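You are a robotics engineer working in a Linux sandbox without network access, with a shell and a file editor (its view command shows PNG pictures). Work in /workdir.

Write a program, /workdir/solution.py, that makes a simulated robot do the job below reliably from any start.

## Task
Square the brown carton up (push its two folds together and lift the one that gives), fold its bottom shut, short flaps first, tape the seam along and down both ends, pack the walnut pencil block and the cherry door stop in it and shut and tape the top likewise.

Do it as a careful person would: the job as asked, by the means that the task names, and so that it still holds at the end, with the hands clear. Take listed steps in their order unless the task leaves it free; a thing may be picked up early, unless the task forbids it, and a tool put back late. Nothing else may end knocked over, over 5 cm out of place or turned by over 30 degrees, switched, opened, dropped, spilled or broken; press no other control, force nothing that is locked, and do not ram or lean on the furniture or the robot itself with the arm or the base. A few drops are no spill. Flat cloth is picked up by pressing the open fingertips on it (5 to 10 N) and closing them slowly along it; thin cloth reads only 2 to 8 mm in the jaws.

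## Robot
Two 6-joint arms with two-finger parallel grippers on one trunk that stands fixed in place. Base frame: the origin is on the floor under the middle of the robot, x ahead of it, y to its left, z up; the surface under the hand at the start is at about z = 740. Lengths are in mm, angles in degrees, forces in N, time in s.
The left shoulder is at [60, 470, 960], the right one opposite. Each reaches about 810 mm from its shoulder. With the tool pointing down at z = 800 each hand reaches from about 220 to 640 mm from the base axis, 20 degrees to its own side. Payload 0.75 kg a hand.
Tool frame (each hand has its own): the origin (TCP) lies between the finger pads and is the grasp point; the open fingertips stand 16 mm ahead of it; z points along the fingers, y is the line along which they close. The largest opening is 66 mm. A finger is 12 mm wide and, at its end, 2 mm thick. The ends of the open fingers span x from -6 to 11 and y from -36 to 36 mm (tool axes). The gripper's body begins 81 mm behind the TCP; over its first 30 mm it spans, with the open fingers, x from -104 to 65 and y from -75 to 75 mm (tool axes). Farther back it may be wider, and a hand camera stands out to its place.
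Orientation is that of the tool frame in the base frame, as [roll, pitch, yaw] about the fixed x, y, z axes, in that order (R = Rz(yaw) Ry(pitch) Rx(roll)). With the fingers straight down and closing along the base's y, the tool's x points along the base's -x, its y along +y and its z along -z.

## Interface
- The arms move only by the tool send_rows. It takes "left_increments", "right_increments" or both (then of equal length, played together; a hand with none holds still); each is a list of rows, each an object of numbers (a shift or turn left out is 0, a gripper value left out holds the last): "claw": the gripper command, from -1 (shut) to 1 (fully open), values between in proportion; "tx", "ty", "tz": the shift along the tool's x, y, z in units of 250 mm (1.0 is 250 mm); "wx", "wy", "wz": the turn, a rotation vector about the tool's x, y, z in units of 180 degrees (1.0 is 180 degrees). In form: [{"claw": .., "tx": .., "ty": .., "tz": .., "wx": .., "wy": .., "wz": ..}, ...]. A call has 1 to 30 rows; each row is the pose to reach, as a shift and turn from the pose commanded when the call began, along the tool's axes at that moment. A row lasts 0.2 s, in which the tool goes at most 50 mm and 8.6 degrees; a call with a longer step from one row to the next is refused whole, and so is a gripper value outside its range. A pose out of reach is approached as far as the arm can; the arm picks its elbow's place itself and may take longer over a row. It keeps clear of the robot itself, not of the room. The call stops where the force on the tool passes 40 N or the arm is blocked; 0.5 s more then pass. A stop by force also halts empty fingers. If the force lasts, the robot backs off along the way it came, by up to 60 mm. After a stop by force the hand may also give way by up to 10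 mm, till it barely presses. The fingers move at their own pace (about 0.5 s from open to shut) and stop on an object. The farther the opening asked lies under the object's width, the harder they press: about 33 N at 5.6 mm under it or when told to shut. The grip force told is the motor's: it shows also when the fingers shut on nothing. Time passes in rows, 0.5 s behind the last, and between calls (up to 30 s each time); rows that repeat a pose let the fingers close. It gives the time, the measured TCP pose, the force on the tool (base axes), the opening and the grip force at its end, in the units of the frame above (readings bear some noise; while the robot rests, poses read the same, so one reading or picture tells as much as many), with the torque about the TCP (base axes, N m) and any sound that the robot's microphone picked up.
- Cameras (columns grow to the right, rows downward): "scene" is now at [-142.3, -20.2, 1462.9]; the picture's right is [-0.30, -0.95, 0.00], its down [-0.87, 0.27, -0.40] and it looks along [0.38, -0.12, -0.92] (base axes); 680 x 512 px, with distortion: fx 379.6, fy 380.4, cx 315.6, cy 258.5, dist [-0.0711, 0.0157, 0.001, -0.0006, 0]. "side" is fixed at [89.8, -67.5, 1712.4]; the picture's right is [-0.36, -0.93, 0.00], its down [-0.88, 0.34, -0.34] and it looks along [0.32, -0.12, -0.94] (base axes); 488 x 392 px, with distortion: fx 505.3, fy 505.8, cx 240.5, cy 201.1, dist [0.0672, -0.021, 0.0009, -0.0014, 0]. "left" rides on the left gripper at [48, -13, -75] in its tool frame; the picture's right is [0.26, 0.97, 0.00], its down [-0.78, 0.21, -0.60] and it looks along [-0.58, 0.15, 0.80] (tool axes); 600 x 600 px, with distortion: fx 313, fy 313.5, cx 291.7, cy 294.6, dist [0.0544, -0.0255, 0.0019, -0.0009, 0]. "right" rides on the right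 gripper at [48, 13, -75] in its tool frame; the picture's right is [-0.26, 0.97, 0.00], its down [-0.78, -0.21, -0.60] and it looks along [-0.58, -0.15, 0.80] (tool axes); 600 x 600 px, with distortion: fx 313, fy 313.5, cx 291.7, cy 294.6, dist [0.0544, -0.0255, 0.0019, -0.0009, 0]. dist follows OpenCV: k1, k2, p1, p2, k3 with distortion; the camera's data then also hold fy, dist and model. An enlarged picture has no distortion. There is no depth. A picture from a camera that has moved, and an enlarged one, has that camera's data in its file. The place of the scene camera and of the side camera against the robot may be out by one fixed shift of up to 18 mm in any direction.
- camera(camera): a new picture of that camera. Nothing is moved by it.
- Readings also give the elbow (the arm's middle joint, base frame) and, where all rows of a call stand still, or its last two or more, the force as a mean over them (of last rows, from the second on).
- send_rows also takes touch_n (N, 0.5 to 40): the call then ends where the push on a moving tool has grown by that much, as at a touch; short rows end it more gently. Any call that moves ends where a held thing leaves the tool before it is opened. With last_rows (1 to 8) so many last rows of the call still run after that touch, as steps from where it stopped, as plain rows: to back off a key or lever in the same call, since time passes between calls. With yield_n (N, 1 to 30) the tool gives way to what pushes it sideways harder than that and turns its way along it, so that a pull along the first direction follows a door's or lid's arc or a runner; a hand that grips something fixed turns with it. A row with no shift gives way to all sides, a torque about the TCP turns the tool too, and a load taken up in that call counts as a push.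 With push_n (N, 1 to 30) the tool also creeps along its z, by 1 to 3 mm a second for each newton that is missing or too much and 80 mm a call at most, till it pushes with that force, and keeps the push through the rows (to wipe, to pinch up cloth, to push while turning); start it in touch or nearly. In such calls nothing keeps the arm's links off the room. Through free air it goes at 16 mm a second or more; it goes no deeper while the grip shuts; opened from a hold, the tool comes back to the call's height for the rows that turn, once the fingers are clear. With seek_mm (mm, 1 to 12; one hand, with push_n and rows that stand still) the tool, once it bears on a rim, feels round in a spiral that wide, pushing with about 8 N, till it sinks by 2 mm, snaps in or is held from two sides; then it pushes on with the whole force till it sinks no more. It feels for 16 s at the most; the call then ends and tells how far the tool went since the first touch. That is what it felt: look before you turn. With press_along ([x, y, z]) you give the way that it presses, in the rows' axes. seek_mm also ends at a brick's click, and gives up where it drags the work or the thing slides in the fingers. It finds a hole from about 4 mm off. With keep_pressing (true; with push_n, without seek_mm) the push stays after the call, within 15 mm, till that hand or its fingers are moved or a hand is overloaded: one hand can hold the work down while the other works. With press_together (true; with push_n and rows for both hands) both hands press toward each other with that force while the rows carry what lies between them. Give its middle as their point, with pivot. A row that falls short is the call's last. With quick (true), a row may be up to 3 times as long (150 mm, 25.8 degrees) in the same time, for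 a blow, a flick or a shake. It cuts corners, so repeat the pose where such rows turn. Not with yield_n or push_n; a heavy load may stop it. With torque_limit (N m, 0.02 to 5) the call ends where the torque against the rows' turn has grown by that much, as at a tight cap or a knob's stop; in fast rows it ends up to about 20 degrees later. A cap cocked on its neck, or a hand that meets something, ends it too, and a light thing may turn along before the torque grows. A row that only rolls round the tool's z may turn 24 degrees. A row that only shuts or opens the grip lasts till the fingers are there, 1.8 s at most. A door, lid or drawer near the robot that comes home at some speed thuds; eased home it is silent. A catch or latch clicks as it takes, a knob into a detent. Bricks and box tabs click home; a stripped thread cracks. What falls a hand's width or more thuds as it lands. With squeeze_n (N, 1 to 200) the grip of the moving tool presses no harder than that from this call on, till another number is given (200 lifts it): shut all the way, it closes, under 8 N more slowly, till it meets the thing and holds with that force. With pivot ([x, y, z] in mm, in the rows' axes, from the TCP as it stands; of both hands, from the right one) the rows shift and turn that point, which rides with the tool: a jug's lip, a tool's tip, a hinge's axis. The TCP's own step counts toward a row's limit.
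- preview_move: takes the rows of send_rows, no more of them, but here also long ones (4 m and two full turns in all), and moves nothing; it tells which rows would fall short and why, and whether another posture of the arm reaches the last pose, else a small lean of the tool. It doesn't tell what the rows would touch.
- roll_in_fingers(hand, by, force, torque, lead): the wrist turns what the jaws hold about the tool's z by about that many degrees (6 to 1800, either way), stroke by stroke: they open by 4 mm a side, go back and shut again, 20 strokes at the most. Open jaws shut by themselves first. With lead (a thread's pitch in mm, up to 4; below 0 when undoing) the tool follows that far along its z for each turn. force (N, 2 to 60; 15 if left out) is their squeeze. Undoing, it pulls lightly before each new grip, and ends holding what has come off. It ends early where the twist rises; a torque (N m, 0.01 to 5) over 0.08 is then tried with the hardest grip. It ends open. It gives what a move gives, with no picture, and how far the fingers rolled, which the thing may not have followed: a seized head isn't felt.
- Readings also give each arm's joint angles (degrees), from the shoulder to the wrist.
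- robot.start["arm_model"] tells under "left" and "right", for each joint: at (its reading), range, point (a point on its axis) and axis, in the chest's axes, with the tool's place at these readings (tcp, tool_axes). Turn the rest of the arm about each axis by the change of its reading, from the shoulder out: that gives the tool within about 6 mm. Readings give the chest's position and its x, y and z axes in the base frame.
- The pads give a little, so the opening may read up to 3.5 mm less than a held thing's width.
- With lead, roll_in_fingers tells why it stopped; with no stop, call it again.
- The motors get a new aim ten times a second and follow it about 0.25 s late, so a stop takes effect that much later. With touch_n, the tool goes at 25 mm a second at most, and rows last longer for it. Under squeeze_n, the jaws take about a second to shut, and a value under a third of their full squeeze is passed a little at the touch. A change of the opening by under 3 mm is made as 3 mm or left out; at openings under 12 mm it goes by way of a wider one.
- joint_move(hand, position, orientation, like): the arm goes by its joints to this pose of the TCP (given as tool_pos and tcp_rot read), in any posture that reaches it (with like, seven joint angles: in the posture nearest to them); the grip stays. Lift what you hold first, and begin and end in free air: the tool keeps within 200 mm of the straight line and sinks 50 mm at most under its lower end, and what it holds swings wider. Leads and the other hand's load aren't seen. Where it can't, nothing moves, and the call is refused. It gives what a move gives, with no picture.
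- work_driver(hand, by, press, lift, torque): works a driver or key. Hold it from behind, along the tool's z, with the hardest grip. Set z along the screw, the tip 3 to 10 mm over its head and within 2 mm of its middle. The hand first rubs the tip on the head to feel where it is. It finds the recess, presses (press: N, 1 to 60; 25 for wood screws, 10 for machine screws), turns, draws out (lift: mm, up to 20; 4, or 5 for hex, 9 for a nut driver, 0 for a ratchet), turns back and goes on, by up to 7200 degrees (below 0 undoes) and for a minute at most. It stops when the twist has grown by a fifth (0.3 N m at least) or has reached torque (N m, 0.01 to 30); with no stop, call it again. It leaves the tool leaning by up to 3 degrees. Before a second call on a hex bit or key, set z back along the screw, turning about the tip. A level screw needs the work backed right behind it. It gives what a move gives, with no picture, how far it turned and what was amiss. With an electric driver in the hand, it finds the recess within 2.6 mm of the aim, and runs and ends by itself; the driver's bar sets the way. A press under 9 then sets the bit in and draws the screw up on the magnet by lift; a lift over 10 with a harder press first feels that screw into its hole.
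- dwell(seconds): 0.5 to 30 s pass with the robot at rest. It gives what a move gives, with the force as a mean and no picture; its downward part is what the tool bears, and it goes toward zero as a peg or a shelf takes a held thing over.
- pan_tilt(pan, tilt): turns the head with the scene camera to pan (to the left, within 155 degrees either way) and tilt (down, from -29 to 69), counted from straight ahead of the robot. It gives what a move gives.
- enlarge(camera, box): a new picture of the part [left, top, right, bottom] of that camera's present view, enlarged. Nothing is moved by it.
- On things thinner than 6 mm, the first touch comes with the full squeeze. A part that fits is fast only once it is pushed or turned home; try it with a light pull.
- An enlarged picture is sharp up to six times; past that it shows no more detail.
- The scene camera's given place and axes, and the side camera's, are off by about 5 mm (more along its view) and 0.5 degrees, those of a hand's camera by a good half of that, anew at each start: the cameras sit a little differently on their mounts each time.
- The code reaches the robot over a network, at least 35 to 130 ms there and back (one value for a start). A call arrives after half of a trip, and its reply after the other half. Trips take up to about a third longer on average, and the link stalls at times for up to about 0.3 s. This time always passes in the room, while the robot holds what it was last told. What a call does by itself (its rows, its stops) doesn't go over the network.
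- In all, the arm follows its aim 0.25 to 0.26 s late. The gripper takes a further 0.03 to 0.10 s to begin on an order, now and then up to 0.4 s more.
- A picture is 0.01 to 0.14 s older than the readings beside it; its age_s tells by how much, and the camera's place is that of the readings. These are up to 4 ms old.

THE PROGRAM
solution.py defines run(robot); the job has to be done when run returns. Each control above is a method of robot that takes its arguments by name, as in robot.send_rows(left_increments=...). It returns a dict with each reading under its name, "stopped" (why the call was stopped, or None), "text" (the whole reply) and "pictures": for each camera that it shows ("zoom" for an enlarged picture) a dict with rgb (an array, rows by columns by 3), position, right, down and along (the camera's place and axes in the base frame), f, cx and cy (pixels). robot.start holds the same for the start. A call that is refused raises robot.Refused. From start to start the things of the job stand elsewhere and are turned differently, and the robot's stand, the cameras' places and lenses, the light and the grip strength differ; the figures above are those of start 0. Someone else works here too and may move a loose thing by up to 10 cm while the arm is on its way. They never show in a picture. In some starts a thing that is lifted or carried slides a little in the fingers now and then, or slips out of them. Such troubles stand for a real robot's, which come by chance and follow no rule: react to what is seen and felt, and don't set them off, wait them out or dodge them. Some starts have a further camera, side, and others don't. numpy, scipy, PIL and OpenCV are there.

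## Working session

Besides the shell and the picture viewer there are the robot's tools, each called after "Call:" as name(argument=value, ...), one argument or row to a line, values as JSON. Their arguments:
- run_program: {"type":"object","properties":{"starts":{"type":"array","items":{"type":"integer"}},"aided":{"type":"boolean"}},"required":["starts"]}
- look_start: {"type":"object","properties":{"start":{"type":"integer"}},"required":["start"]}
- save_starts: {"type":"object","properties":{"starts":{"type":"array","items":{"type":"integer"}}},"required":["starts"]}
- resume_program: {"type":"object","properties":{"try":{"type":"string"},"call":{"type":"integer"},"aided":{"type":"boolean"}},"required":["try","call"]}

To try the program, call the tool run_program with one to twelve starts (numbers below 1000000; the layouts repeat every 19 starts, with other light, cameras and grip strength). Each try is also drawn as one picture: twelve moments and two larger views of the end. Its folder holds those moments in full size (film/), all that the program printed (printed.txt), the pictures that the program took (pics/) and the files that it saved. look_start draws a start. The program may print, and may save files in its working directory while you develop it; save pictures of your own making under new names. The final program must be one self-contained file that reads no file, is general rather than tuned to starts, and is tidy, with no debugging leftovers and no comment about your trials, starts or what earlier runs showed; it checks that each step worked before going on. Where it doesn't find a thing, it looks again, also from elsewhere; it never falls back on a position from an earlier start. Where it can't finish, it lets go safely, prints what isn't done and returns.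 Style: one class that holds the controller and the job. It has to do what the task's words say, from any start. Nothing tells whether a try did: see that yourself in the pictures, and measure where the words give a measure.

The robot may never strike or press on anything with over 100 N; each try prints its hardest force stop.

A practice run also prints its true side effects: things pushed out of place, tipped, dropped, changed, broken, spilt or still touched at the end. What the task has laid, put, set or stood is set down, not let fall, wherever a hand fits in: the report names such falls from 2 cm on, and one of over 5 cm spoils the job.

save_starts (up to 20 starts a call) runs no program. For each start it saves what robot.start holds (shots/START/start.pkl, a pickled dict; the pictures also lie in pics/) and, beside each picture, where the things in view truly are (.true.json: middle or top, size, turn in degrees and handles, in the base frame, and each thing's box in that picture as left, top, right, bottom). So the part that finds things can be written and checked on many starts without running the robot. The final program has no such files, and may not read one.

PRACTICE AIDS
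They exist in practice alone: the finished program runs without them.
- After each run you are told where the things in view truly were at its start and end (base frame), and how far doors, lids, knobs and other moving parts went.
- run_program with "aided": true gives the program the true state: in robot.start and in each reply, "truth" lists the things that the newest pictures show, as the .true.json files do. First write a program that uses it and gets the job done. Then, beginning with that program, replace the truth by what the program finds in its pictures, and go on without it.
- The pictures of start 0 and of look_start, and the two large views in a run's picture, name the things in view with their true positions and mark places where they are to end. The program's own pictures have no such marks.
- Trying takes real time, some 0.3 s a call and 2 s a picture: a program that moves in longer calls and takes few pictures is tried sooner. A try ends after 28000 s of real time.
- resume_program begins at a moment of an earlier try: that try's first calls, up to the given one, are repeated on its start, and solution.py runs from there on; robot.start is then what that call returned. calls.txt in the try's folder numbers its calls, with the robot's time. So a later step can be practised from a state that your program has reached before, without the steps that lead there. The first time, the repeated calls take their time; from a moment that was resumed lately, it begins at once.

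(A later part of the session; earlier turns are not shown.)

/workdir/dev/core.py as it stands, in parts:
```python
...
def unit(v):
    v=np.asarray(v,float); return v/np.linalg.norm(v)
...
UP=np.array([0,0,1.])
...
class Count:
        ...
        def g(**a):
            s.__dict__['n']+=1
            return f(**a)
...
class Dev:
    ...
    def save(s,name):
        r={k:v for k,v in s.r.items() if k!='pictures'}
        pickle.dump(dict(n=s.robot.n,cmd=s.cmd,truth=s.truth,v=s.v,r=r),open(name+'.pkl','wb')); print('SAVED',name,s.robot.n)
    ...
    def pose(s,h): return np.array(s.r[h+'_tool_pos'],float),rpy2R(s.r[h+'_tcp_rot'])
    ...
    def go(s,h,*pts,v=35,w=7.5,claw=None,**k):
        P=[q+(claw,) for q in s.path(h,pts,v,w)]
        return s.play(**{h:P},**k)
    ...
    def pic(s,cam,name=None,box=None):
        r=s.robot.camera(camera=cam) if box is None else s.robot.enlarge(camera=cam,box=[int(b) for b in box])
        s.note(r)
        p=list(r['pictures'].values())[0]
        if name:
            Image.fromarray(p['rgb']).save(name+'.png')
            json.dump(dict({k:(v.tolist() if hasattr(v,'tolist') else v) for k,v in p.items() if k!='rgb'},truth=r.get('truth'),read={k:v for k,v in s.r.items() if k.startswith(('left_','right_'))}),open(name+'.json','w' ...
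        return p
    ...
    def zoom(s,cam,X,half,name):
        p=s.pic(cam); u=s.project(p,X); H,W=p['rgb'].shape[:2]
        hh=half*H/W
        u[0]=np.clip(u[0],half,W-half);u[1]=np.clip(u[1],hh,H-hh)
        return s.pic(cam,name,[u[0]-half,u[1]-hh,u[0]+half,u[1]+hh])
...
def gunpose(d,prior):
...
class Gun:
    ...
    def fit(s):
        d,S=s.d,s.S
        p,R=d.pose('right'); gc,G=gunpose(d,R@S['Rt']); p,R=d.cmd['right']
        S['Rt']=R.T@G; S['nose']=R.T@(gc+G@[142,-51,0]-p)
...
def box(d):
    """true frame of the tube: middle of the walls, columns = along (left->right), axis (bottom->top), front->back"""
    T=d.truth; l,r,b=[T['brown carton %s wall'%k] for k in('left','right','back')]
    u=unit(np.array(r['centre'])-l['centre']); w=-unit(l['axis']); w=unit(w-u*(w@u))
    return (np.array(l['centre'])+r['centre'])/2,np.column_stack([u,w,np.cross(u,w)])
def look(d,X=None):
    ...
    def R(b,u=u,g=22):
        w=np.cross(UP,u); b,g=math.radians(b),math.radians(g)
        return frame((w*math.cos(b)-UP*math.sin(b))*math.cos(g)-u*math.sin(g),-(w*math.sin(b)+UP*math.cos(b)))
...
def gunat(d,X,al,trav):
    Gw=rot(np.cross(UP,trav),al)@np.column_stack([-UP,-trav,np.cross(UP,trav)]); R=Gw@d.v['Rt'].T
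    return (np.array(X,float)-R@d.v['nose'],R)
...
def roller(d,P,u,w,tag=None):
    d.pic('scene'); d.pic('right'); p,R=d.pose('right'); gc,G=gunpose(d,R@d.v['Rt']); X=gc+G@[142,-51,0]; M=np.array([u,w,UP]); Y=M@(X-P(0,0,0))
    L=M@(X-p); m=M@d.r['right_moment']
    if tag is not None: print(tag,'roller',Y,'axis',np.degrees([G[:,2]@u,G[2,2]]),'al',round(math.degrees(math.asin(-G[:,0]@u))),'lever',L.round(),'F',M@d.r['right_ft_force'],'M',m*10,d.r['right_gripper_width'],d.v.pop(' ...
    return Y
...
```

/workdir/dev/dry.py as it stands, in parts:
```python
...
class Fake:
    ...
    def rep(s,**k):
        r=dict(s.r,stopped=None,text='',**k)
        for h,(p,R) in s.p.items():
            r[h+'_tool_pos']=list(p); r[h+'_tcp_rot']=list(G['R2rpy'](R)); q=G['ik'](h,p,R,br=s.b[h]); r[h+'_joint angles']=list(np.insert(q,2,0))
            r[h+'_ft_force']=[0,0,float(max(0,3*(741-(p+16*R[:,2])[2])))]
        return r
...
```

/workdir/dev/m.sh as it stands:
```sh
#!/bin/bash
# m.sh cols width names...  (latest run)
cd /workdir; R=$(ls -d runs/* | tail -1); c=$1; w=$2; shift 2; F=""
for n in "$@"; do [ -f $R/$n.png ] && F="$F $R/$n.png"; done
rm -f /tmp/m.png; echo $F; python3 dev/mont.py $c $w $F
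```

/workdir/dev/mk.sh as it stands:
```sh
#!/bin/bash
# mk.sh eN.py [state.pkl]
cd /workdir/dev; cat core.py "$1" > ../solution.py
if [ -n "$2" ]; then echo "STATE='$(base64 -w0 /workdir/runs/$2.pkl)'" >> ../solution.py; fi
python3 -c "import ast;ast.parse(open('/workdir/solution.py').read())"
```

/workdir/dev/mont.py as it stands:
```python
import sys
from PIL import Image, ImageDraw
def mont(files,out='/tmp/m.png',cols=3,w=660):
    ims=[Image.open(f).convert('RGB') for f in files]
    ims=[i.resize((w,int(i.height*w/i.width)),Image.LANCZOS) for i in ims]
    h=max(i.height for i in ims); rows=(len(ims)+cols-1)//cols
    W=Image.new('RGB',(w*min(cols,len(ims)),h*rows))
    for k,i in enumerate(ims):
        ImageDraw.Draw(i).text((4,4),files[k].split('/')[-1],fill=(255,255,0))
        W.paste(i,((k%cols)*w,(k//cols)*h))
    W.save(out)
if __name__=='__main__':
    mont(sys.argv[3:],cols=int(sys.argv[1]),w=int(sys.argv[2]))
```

```bash
cd /workdir; dev/m.sh 3 480 a b c
```

```text
runs/056_start15/a.png runs/056_start15/b.png runs/056_start15/c.png
```

View /tmp/m.png

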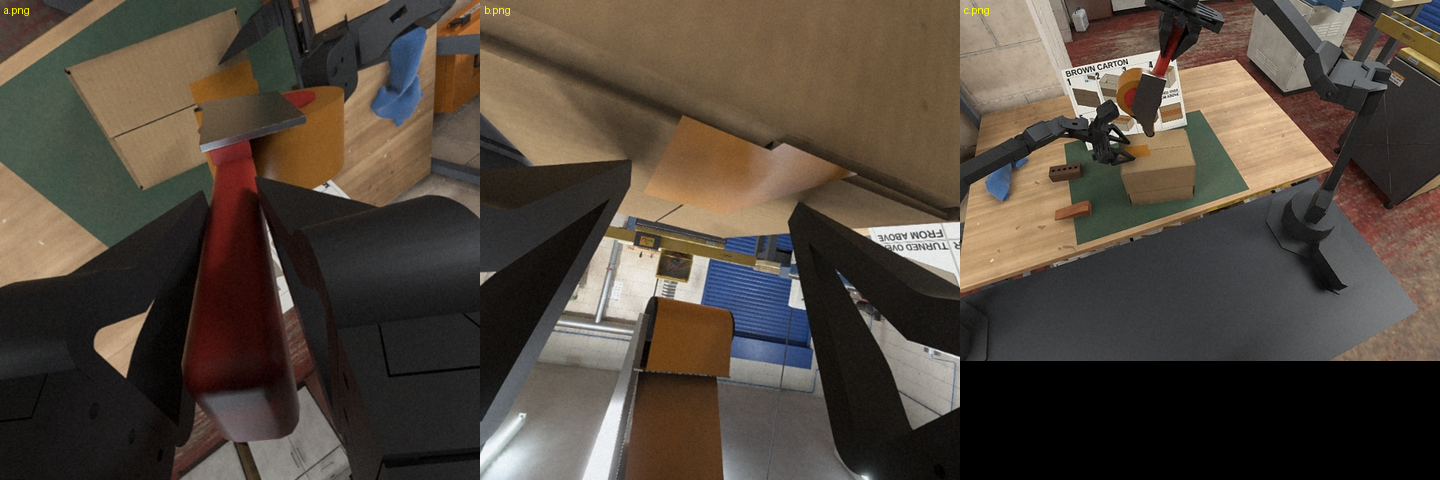

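```bash
cd /workdir/dev; cat > e41.py <<'E'
def run(robot):
    d=Dev(robot); look(d); O,B=box(d); O=O*[1,1,0]; u=unit(B[:,0]*[1,1,0]); u=u if u[1]<0 else -u; w=np.cross(UP,u); P=lambda s,t,h:O+s*u+t*w+(916+h)*UP
    d.v.update(O=O,u=u); d.v.pop('heard','')
    o=np.zeros(3); G=lambda s,z,al:gunat(d,P(s+o[0],o[1],z+o[2]),al,u); R=lambda t=None:roller(d,P,u,w,t)
    F=lambda:np.array([u,w,UP])@d.r['right_ft_force']
    d.go('right',G(-25,45,22),v=10); Y=R('at'); o+=[-25,0,45]-Y
    d.go('right',G(-30,28,22),v=6); Y=R('at'); o[1]-=Y[1]; F0=F()[2]
    for z in(16,8,0,-8,-16):
        d.go('right',G(-30,z,22),v=4); Y=R(z)
        if F()[2]>5: break
    for s in(-5,25,60,90,104):
        d.go('right',G(s,z,22),v=6); Y=R(s); o[1]-=np.clip(.6*Y[1],-5,5); z-=np.clip(5-F()[2],-3,3)
    d.zoom('side',P(20,0,0),70,'a'); d.pic('left','b'); d.v['o']=o.copy(); d.v['z']=z; d.save('end')
    d.go('right',G(120,z+6,22),G(130,0,22),v=4); Y=R('off')
    d.go('right',G(132,0,40),G(134,0,60),G(136,0,85),v=10,w=3); Y=R('tilted'); o+=np.clip([136,0,0]-Y,-30,30)
    d.go('right',G(130,-6,85),v=5); R('set'); d.zoom('side',P(80,0,0),50,'c'); d.v['o']=o.copy(); d.save('set')
    for s in(116,106,96,86):
        d.go('right',G(s,-6,85),v=5); Y=R(s); o[1]-=np.clip(.6*Y[1],-5,5)
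        if F()[0]>7: break
    for z in(-25,-42,-60): d.go('right',G(s,z,85),v=5); Y=R(z); o[1]-=np.clip(.6*Y[1],-5,5)
    d.zoom('side',P(80,0,0),50,'d'); d.v['o']=o.copy(); d.save('down')
    for s in(125,160,200,240):
        d.go('right',G(s,-60,85),v=8,w=2.5); got='snap' in d.v.get('heard',''); R(s)
        if got: break
    d.pic('right','e'); d.zoom('side',P(80,0,0),70,'f'); rep(d,'end'); d.save('away')
E
./mk.sh e41.py 056_start15/inline; python3 dry.py 15
```

```text
er [-7.4 19.9 71.6] axis [2.9 3. ] al 23 lever [-157.   87. -118.] F [0. 0. 0.] M [-0.3 -1.5  0.5] 21.7 
SAVED end 549
off roller [-7.4 19.9 71.6] axis [2.9 3. ] al 23 lever [-183.   92. -146.] F [0. 0. 0.] M [-0.3 -1.5  0.5] 21.7 
tilted roller [-7.6 19.9 71.6] axis [2.9 3. ] al 23 lever [-372.   92.   43.] F [0. 0. 0.] M [-0.3 -1.5  0.5] 21.7 
PLATE right [ 232.5 -503.   908.2] 7.23979545849194

    d.go('right',G(130,-6,85),v=5); R('set'); d.zoom('side',P(80,0,0),50,'c'); d.v['o']=o.copy(); d.save('set')
    ~~~~^^^^^^^^^^^^^^^^^^^^^^^^^^
  File "/workdir/solution.py", line 106, in go
    return s.play(**{h:P},**k)
           ~~~~~~^^^^^^^^^^^^^
  File "/workdir/solution.py", line 66, in play
    if not s.check(h,paths[h]): raise RuntimeError('limit')
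                                ^^^^^^^^^^^^^^^^^^^^^^^^^^^
RuntimeError: limit
```

Call:
resume_program(
  try="056_start15",
  call=508,
  aided=true,
)

```text
start 15: the program ran to its end; ended at 620 s after 92 calls; force stops 0; side effects: order back bottom is still touched; order front bottom is still touched; order gun is still touched; picture: runs/057_start15/film.png
truly, at the start (base frame, mm): brown carton middle [445.0, -130.0, 742.0], turned -90.0 degrees; walnut pencil block middle [553.0, 168.0, 759.0], turned -99.0 degrees; brown carton inside top [400.0, -130.0, 818.0], turned -90.0 degrees; cherry door stop middle [381.0, 168.0, 757.0], turned 78.0 degrees; brown carton left bottom flap middle [360.0, -100.0, 748.0], turned to 0.0 degrees (shut 90.0, open 0.0); brown carton front bottom flap middle [356.0, -130.0, 742.0], turned to 0.0 degrees (shut 90.0, open 0.0); brown carton left wall middle [445.0, -100.0, 748.0], turned to 2.0 degrees (shut 90.0, open 0.0); brown carton back bottom flap middle [356.0, -280.0, 751.0], turned to 0.0 degrees (shut 90.0, open 0.0); brown carton back wall middle [445.0, -280.0, 751.0], turned to 178.0 degrees (shut 90.0, open 0.0); brown carton right bottom flap middle [360.0, -310.0, 744.0], turned to -0.0 degrees (shut 90.0, open 0.0); brown carton left top flap middle [530.0, -100.0, 748.0], turned to 0.0 degrees (shut 90.0, open 0.0); brown carton front top flap middle [534.0, -130.0, 742.0], turned to 0.0 degrees (shut 90.0, open 0.0); brown carton right wall middle [445.0, -310.0, 744.0], turned to 2.0 degrees (shut 90.0, open 0.0); brown carton back top flap middle [534.0, -280.0, 751.0], turned to 0.0 degrees (shut 90.0, open 0.0); red tape gun middle [465.0, -480.0, 769.0], turned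 0.0 degrees; carton leaflet middle [745.0, -130.0, 873.0], turned -90.0 degrees
truly, at the end (base frame, mm): brown carton middle [474.0, -153.0, 866.0], turned 79.0 degrees; walnut pencil block middle [553.0, 168.0, 759.0], turned -99.0 degrees; brown carton inside top [399.0, -137.0, 911.0], turned 79.0 degrees; cherry door stop middle [385.0, 168.0, 757.0], turned 80.0 degrees; brown carton right bottom flap middle [413.0, -73.0, 913.0], turned to 90.0 degrees (shut 90.0, open 0.0); brown carton right wall middle [420.0, -35.0, 866.0], turned to 91.8 degrees (shut 90.0, open 0.0); brown carton front bottom flap middle [437.0, -145.0, 917.0], turned to 90.3 degrees (shut 90.0, open 0.0); brown carton back bottom flap middle [360.0, -135.0, 917.0], turned to 90.2 degrees (shut 90.0, open 0.0); red tape gun middle [261.0, -504.0, 919.0], turned 38.0 degrees; brown carton back wall middle [323.0, -127.0, 866.0], turned to 88.2 degrees (shut 90.0, open 0.0); brown carton left bottom flap middle [384.0, -207.0, 913.0], turned to 90.0 degrees (shut 90.0, open 0.0); brown carton right top flap middle [420.0, -35.0, 781.0], turned to 0.0 degrees (shut 90.0, open 0.0); brown carton back top flap middle [323.0, -127.0, 778.0], turned to -0.0 degrees (shut 90.0, open 0.0); brown carton left wall middle [378.0, -245.0, 866.0], turned to 91.8 degrees (shut 90.0, open 0.0); brown carton left top flap middle [377.0, -245.0, 782.0], turned to -1.1 degrees (shut 90.0, open 0.0); carton leaflet middle [745.0, -130.0, 873.0], turned -90.0 degrees
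truly, parts that move: brown carton left bottom flap turns from 90 (shut) to 0 (open) degrees: 0 at the start, 0 to 90 on the way, 90 at the end; brown carton front bottom flap turns from 90 (shut) to 0 (open) degrees: 0 at the start, 0 to 90.3 on the way, 90.3 at the end; brown carton left wall turns from 90 (shut) to 0 (open) degrees: 2 at the start, 2 to 91.9 on the way, 91.8 at the end; brown carton back bottom flap turns from 90 (shut) to 0 (open) degrees: 0 at the start, 0 to 90.3 on the way, 90.2 at the end; brown carton back wall turns from 90 (shut) to 0 (open) degrees: 178 at the start, 88.1 to 178 on the way, 88.2 at the end; brown carton right bottom flap turns from 90 (shut) to 0 (open) degrees: -0 at the start, -0 to 90 on the way, 90 at the end; brown carton left top flap turns from 90 (shut) to 0 (open) degrees: 0 at the start, -1.1 to 0 on the way, -1.1 at the end; brown carton front top flap turns from 90 (shut) to 0 (open) degrees: 0 at the start, 0 to 3.5 on the way, 2.4 at the end
1.6] axis [11.  30.4] al 17 lever [ -36.  142. -192.] F [-2.6  2.3  1.9] M [ 1.6 -0.8  0.8] 21.7 
25 roller [32.8 82.  20.6] axis [11.  30.4] al 17 lever [ -36.  143. -192.] F [-3.6  2.2  2.6] M [ 1.9 -0.7  0.4] 21.7 
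60 roller [67.7 80.1 21. ] axis [10.7 31.2] al 18 lever [ -36.  145. -190.] F [-2.6  1.8  1. ] M [3.2 0.1 0.6] 21.7 
90 roller [97.7 77.9 22.4] axis [10.  32.1] al 17 lever [ -35.  147. -188.] F [-2.5  2.6  0.9] M [3.  0.4 0.3] 21.7 
104 roller [108.8  72.4  20.5] axis [10.5 32. ] al 18 lever [ -37.  148. -187.] F [-4.5  2.4  0. ] M [2.4 2.7 1.4] 21.7 
SAVED end 549
off roller [144.6  33.1  14.2] axis [ 9.1 23.3] al 16 lever [ -31.  113. -213.] F [-1.4 -0.2 -5.5] M [-2.1 -1.7  0. ] 21.7 
tilted roller [149.9   8.  -15. ] axis [22.9 -1. ] al 66 lever [-213.   92.  -64.] F [-0.2 -0.5 -2.7] M [-2.4 -3.9  0.4] 21.7 
set roller [132.8   1.8  -5.6] axis [22.9  0. ] al 66 lever [-214.   93.  -62.] F [ 1.5  1.8 -4.8] M [-2.6 -4.   0.7] 21.7 
SAVED set 560
116 roller [125.8   7.8 -10.5] axis [24.8 -1. ] al 64 lever [-209.   98.  -66.] F [ 5.8  0.  -5.4] M [-2.8 -4.5  0. ] 21.7 
106 roller [127.6  18.8 -17.6] axis [29.6 -3. ] al 58 lever [-198.  113.  -74.] F [ 6.3  0.8 -6.1] M [-3.1 -5.3 -0.6] 21.8 
96 roller [128.5  25.8 -19.9] axis [33.1 -4. ] al 54 lever [-187.  124.  -76.] F [ 6.6  0.5 -5.7] M [-3.7 -4.8 -1.1] 22.1 
86 roller [130.5  34.4 -22.3] axis [36.9 -4. ] al 49 lever [-175.  137.  -79.] F [ 4.7  0.7 -6.4] M [-3.8 -4.8 -1.2] 22.3 
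-25 roller [131.1  33.8 -35.9] axis [37.8 -4. ] al 48 lever [-172.  141.  -76.] F [ 1.4  0.5 -1.3] M [-2.7 -2.4 -2. ] 22.3 
-42 roller [130.5  30.4 -50.5] axis [37.9 -4. ] al 48 lever [-172.  141.  -73.] F [ 1.4  1.6 -1.4] M [-2.8 -3.1 -1.9] 22.3 
-60 roller [130.   25.8 -66.1] axis [37.8 -4. ] al 48 lever [-173.  142.  -70.] F [ 2.1  0.6 -2.1] M [-2.9 -2.5 -2.1] 22.3 
SAVED down 583
125 roller [165.8  17.1 -67.5] axis [37.9 -4. ] al 48 lever [-172.  143.  -72.] F [-1.4 -0.6 -2.9] M [-3.5 -4.1 -0.4] 22.3 
160 roller [201.1  16.5 -68.5] axis [37.6 -4. ] al 49 lever [-173.  141.  -72.] F [-1.8 -0.8 -2.1] M [-3.2 -4.3 -0.5] 22.3 
200 roller [242.5  17.3 -69.9] axis [37.8 -4. ] al 48 lever [-171.  142.  -74.] F [-0.2 -0.5 -2.9] M [-3.5 -3.9 -0.5] 22.3 
240 roller [281.9  19.  -70.9] axis [37.7 -4. ] al 48 lever [-172.  143.  -74.] F [-2.4 -0.6 -3.4] M [-2.9 -4.  -0.3] 22.3 
end t 618.4 [ 399. -140.  866.] 79 W 92 [90, 90, 90, 90] [-1, 0, 2, 0] [-0. -0. 18.] [-0.  2. -3.] [ 4. -6. 27.] [ 1.  2. -4.] 22.3
SAVED away 600
```

```bash
cd /workdir; head -8 runs/057_start15/printed.txt; dev/m.sh 3 480 a b c d e f
```

```text
at roller [-8.2 28.4 48.4] axis [4.2 3.1] al 21 lever [ -50.   31. -236.] F [ 1.6  0.6 -1. ] M [-1.4 -3.2  0.2] 21.7 
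at roller [-10.4  21.1  14.8] axis [5.8 5. ] al 17 lever [ -34.   39. -237.] F [2.4 5.3 2.6] M [-1.4 -7.2 -1.8] 21.8 
16 roller [-8.6 31.1 17. ] axis [11.  12.9] al 16 lever [ -30.   74. -229.] F [1.2 3.  4.2] M [ 0.6 -6.4 -2.4] 22.1 
8 roller [-13.4  39.   17. ] axis [13.2 15.9] al 16 lever [ -33.   87. -224.] F [1.9 2.6 4.8] M [ 0.6 -4.8 -1.3] 22.2 
0 roller [-17.   59.8  19.2] axis [11.4 22.4] al 16 lever [ -32.  112. -212.] F [-1.2  2.3  3.7] M [ 0.7 -2.7 -0.6] 21.8 
-8 roller [-19.5  75.9  20. ] axis [10.9 26.9] al 17 lever [ -34.  129. -202.] F [-2.2  1.5  4. ] M [ 1.3 -2.  -0.3] 21.7 
-16 roller [-20.8  86.2  21.2] axis [12.  29.5] al 17 lever [ -35.  140. -193.] F [-3.3  2.   3.7] M [ 2.  -1.3 -0.4] 21.7 
-5 roller [ 1.3 86.9 21.6] axis [11.  30.4] al 17 lever [ -36.  142. -192.] F [-2.6  2.3  1.9] M [ 1.6 -0.8  0.8] 21.7 
runs/057_start15/a.png runs/057_start15/b.png runs/057_start15/c.png runs/057_start15/d.png runs/057_start15/e.png runs/057_start15/f.png
```

View /tmp/m.png

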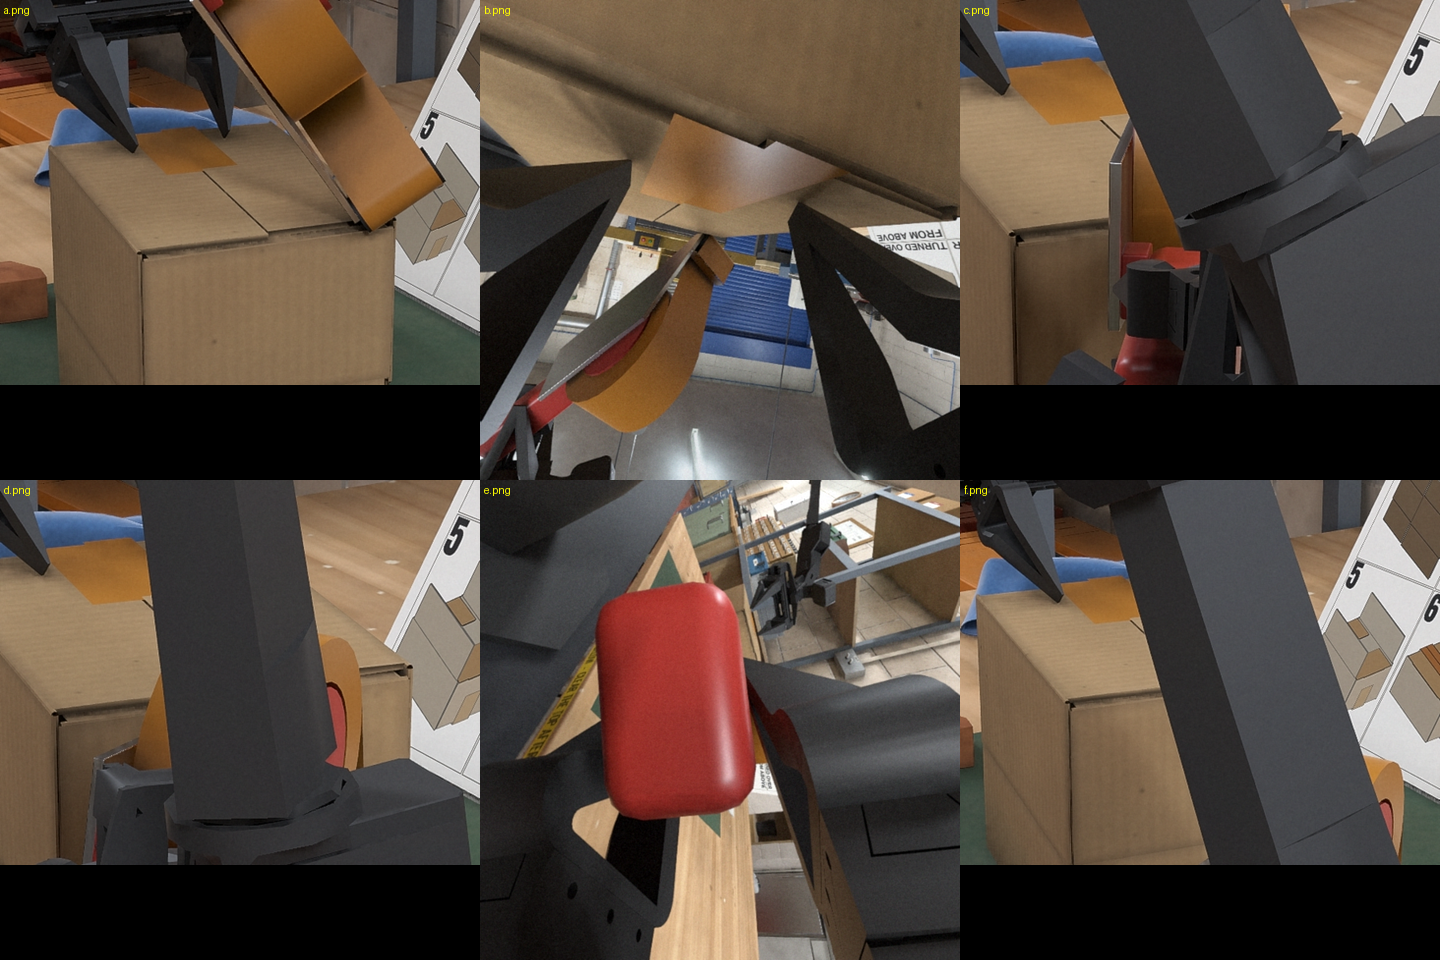

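```bash
cd /workdir/dev; cat > e42.py <<'E'
def run(robot):
    d=Dev(robot); look(d); O,B=box(d); O=O*[1,1,0]; u=unit(B[:,0]*[1,1,0]); u=u if u[1]<0 else -u; w=np.cross(UP,u); P=lambda s,t,h:O+s*u+t*w+(916+h)*UP
    d.v.update(O=O,u=u); d.v.pop('heard','')
    o=np.zeros(3); G=lambda s,z,al:gunat(d,P(s+o[0],o[1],z+o[2]),al,u); R=lambda t=None:roller(d,P,u,w,t)
    F=lambda:np.array([u,w,UP])@d.r['right_ft_force']
    def tilt():
        p,Rm=d.pose('right'); g=gunpose(d,Rm@d.v['Rt'])[1]; return np.degrees([g[:,2]@u,g[2,2]])
    for z in(58,46,36):
        d.go('right',G(-30,z,20),v=6); Y=R('air'); Gun(d).fit()
    for z in(24,14,6,-2,-10):
        d.go('right',G(-30,z,20),v=4); Y=R(z)
        if Y[2]<16: o[1]+=np.clip(tilt()[1]*3,-6,6)
        if abs(tilt()[1])>12: raise RuntimeError('tipped')
        if F()[2]>4 and Y[2]<16: break
    for s in(-5,25,60,90,104):
        d.go('right',G(s,z,20),v=6); Y=R(s); o[1]+=np.clip(tilt()[1]*3,-6,6); z-=np.clip(4-F()[2],-3,3)
        if abs(tilt()[1])>12: raise RuntimeError('tipped')
    d.zoom('side',P(20,0,0),70,'a'); d.pic('left','b'); d.v['o']=o.copy(); d.v['z']=z; d.save('end')
    d.go('right',G(120,z+6,20),G(134,4,20),v=4); Y=R('off')
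    d.go('right',G(136,4,40),G(138,4,60),G(140,4,88),v=10,w=3); Y=R('tilted')
    for s in(138,134): Gun(d).fit(); o[:]=0; d.go('right',G(s,-6,88),v=5); R('set')
    d.zoom('side',P(80,0,0),50,'c'); d.v['o']=o.copy(); d.save('set')
    for s in(120,110,100,90):
        d.go('right',G(s,-6,88),v=5); Y=R(s)
        if abs(tilt()[0])>12: raise RuntimeError('tipped')
        if F()[0]>7: break
    for z in(-25,-42,-60): d.go('right',G(s,z,88),v=5); Y=R(z)
    d.zoom('side',P(80,0,0),50,'d'); d.v['o']=o.copy(); d.save('down')
    for s in(125,160,200,240):
        d.go('right',G(s,-60,88),v=8,w=2.5); got='snap' in d.v.get('heard',''); R(s)
        if got: break
    d.pic('right','e'); d.zoom('scene',P(80,0,0),70,'f'); rep(d,'end'); d.save('away')
E
./mk.sh e42.py 056_start15/inline; python3 dry.py 15 | tail -3
```

```text
                                ^^^^^^^^^^^^^^^^^^^^^^^^^^^
RuntimeError: limit
```

Call:
resume_program(
  try="056_start15",
  call=508,
  aided=true,
)

```text
start 15: the program ran to its end; ended at 615 s after 84 calls; force stops 0; side effects: order back bottom is still touched; order front bottom is still touched; order gun is still touched; picture: runs/058_start15/film.png
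truly, at the start (base frame, mm): brown carton middle [445.0, -130.0, 742.0], turned -90.0 degrees; walnut pencil block middle [553.0, 168.0, 759.0], turned -99.0 degrees; brown carton inside top [400.0, -130.0, 818.0], turned -90.0 degrees; cherry door stop middle [381.0, 168.0, 757.0], turned 78.0 degrees; brown carton left bottom flap middle [360.0, -100.0, 748.0], turned to 0.0 degrees (shut 90.0, open 0.0); brown carton front bottom flap middle [356.0, -130.0, 742.0], turned to 0.0 degrees (shut 90.0, open 0.0); brown carton left wall middle [445.0, -100.0, 748.0], turned to 2.0 degrees (shut 90.0, open 0.0); brown carton back bottom flap middle [356.0, -280.0, 751.0], turned to 0.0 degrees (shut 90.0, open 0.0); brown carton back wall middle [445.0, -280.0, 751.0], turned to 178.0 degrees (shut 90.0, open 0.0); brown carton right bottom flap middle [360.0, -310.0, 744.0], turned to -0.0 degrees (shut 90.0, open 0.0); brown carton left top flap middle [530.0, -100.0, 748.0], turned to 0.0 degrees (shut 90.0, open 0.0); brown carton front top flap middle [534.0, -130.0, 742.0], turned to 0.0 degrees (shut 90.0, open 0.0); brown carton right wall middle [445.0, -310.0, 744.0], turned to 2.0 degrees (shut 90.0, open 0.0); brown carton back top flap middle [534.0, -280.0, 751.0], turned to 0.0 degrees (shut 90.0, open 0.0); red tape gun middle [465.0, -480.0, 769.0], turned 0.0 degrees; carton leaflet middle [745.0, -130.0, 873.0], turned -90.0 degrees
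truly, at the end (base frame, mm): brown carton middle [471.0, -153.0, 866.0], turned 77.0 degrees; walnut pencil block middle [553.0, 168.0, 759.0], turned -99.0 degrees; brown carton inside top [397.0, -136.0, 911.0], turned 77.0 degrees; cherry door stop middle [385.0, 168.0, 757.0], turned 80.0 degrees; brown carton right bottom flap middle [413.0, -71.0, 913.0], turned to 90.0 degrees (shut 90.0, open 0.0); brown carton right wall middle [420.0, -34.0, 866.0], turned to 91.7 degrees (shut 90.0, open 0.0); brown carton front bottom flap middle [434.0, -144.0, 917.0], turned to 90.3 degrees (shut 90.0, open 0.0); brown carton back bottom flap middle [358.0, -131.0, 917.0], turned to 90.2 degrees (shut 90.0, open 0.0); red tape gun middle [326.0, -512.0, 913.0], turned 78.0 degrees; brown carton right top flap middle [420.0, -34.0, 781.0], turned to 0.0 degrees (shut 90.0, open 0.0); brown carton back wall middle [321.0, -123.0, 866.0], turned to 88.3 degrees (shut 90.0, open 0.0); brown carton left bottom flap middle [379.0, -204.0, 913.0], turned to 90.0 degrees (shut 90.0, open 0.0); brown carton back top flap middle [321.0, -123.0, 778.0], turned to 0.2 degrees (shut 90.0, open 0.0); brown carton left wall middle [372.0, -242.0, 866.0], turned to 91.7 degrees (shut 90.0, open 0.0); brown carton left top flap middle [372.0, -243.0, 782.0], turned to -1.1 degrees (shut 90.0, open 0.0); carton leaflet middle [745.0, -130.0, 873.0], turned -90.0 degrees
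truly, parts that move: brown carton left bottom flap turns from 90 (shut) to 0 (open) degrees: 0 at the start, 0 to 90 on the way, 90 at the end; brown carton front bottom flap turns from 90 (shut) to 0 (open) degrees: 0 at the start, 0 to 90.3 on the way, 90.3 at the end; brown carton left wall turns from 90 (shut) to 0 (open) degrees: 2 at the start, 2 to 91.9 on the way, 91.7 at the end; brown carton back bottom flap turns from 90 (shut) to 0 (open) degrees: 0 at the start, 0 to 90.2 on the way, 90.2 at the end; brown carton back wall turns from 90 (shut) to 0 (open) degrees: 178 at the start, 88.1 to 178 on the way, 88.3 at the end; brown carton right bottom flap turns from 90 (shut) to 0 (open) degrees: -0 at the start, -0 to 90 on the way, 90 at the end; brown carton left top flap turns from 90 (shut) to 0 (open) degrees: 0 at the start, -1.1 to 0 on the way, -1.1 at the end; brown carton front top flap turns from 90 (shut) to 0 (open) degrees: 0 at the start, 0 to 3 on the way, 3 at the end
  36.8  16. ] axis [7.8 8.9] al 19 lever [ -43.   52. -234.] F [3.1 4.3 4.4] M [ 1.2 -6.  -1.4] 22.7 
-5 roller [-21.3  32.9  16.1] axis [5.1 9.1] al 21 lever [ -52.   51. -232.] F [-4.7  5.3  0.8] M [-0.2 -0.7  0.3] 22.6 
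25 roller [ 4.8 36.5 16.2] axis [3.3 9. ] al 22 lever [ -57.   49. -232.] F [-4.4  4.2  2.7] M [-0.2 -0.2  0.1] 22.4 
60 roller [36.8 42.2 16.3] axis [2.9 9. ] al 23 lever [ -60.   48. -231.] F [-4.5  3.4  1.8] M [-0.1  1.  -0.4] 22.3 
90 roller [63.8 46.  16.4] axis [2. 9.] al 24 lever [ -63.   47. -230.] F [-2.9  4.6  2.5] M [ 0.6  1.6 -0.1] 22.1 
104 roller [75.8 51.8 16.5] axis [1.9 9. ] al 24 lever [ -65.   47. -230.] F [-2.5  4.5  1.5] M [ 0.5  1.8 -0.2] 22.1 
SAVED end 543
off roller [116.7  31.8   3.4] axis [-3.6  3. ] al 22 lever [ -57.   18. -237.] F [-1.7  4.8 -2.2] M [-0.5 -2.5  0.1] 21.8 
tilted roller [145.    6.2  18.2] axis [-1.2  2. ] al 89 lever [-240.    1.  -36.] F [-1.1 -2.1 -1.6] M [ 0.1 -5.4 -0.9] 21.8 
set roller [138.9   1.1  -4.3] axis [-0.2  1. ] al 88 lever [-239.    4.  -43.] F [ 0.4  1.6 -3.4] M [-0.7 -4.2  0.3] 21.8 
set roller [135.2   1.5  -7.4] axis [0.6 1. ] al 88 lever [-240.    6.  -44.] F [ 0.9  1.9 -5.1] M [-0.8 -4.5  0.6] 21.8 
SAVED set 558
120 roller [121.5  -0.2  -7.9] axis [0.6 0. ] al 89 lever [-239.    5.  -41.] F [ 1.4  2.2 -7.2] M [-0.9 -4.5  0.9] 21.8 
110 roller [120.3   1.4 -12.9] axis [ 1.  -1.1] al 87 lever [-238.    7.  -46.] F [10.   1.6 -6.1] M [-0.9 -7.   2.5] 21.8  rip
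-25 roller [119.    5.8 -25.9] axis [1.6 0. ] al 87 lever [-238.   10.  -47.] F [ 8.3 -0.6 -2.5] M [-1.1 -6.   0.3] 21.8  rip
-42 roller [118.7   3.4 -40.2] axis [1.4 0. ] al 88 lever [-238.    9.  -44.] F [ 7.6 -1.7 -2.4] M [-1.  -5.6  0.3] 21.8  rip
-60 roller [118.7   3.9 -57.3] axis [ 1.7 -0. ] al 88 lever [-238.    9.  -43.] F [ 6.4 -2.5 -1.2] M [-1.1 -5.3  0.2] 21.8 
SAVED down 575
125 roller [123.2  -2.5 -58.4] axis [-0. -0.] al 88 lever [-238.    3.  -43.] F [-0.7 -2.1 -2.3] M [-0.5 -5.3 -0.9] 21.8 
160 roller [158.7   0.  -58.4] axis [0.6 0. ] al 88 lever [-238.    5.  -42.] F [-0.5 -1.2 -2.6] M [-0.3 -5.5 -0.4] 21.8 
200 roller [197.4   0.6 -57.4] axis [0.6 0. ] al 88 lever [-238.    6.  -42.] F [-2.1 -2.4 -2.7] M [-0.3 -5.7 -0.5] 21.8 
240 roller [238.7   2.8 -58.4] axis [0.6 0. ] al 88 lever [-238.    8.  -42.] F [-2.4 -2.2 -2.2] M [ 0.3 -5.4 -0.5] 21.8  snap
end t 613.2 [ 396. -138.  866.] 77 W 92 [90, 90, 90, 90] [-1, 0, 3, 0] [ 3.  6. 20.] [-2.  3. -2.] [31. 12. 27.] [-1.  2. -5.] 21.8
SAVED away 592
```

```bash
cd /workdir; head -9 runs/058_start15/printed.txt; dev/m.sh 3 480 a b c d e f
```

```text
air roller [-13.8  34.8  61.5] axis [2.9 4. ] al 19 lever [ -44.   34. -238.] F [ 7.2 -3.3 -3.8] M [-0.5 -1.3  0.3] 21.7 
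air roller [-13.4  31.8  43.5] axis [7.4 4. ] al 18 lever [ -38.   36. -237.] F [2.6 4.6 5.5] M [ 1.2 -4.9 -2.4] 21.8 
air roller [-15.6  46.6  44.9] axis [ 7.5 11. ] al 18 lever [ -38.   62. -231.] F [4.9 2.3 0.9] M [ 1.5 -6.4 -4.3] 22.2 
24 roller [-26.8  50.9  40.2] axis [10.9 11. ] al 21 lever [ -51.   65. -229.] F [ 9.5 -0.4  2.1] M [ 1.  -6.1 -4. ] 22.6 
14 roller [-27.9  36.8  16. ] axis [7.8 8.9] al 19 lever [ -43.   52. -234.] F [3.1 4.3 4.4] M [ 1.2 -6.  -1.4] 22.7 
-5 roller [-21.3  32.9  16.1] axis [5.1 9.1] al 21 lever [ -52.   51. -232.] F [-4.7  5.3  0.8] M [-0.2 -0.7  0.3] 22.6 
25 roller [ 4.8 36.5 16.2] axis [3.3 9. ] al 22 lever [ -57.   49. -232.] F [-4.4  4.2  2.7] M [-0.2 -0.2  0.1] 22.4 
60 roller [36.8 42.2 16.3] axis [2.9 9. ] al 23 lever [ -60.   48. -231.] F [-4.5  3.4  1.8] M [-0.1  1.  -0.4] 22.3 
90 roller [63.8 46.  16.4] axis [2. 9.] al 24 lever [ -63.   47. -230.] F [-2.9  4.6  2.5] M [ 0.6  1.6 -0.1] 22.1 
runs/058_start15/a.png runs/058_start15/b.png runs/058_start15/c.png runs/058_start15/d.png runs/058_start15/e.png runs/058_start15/f.png
```

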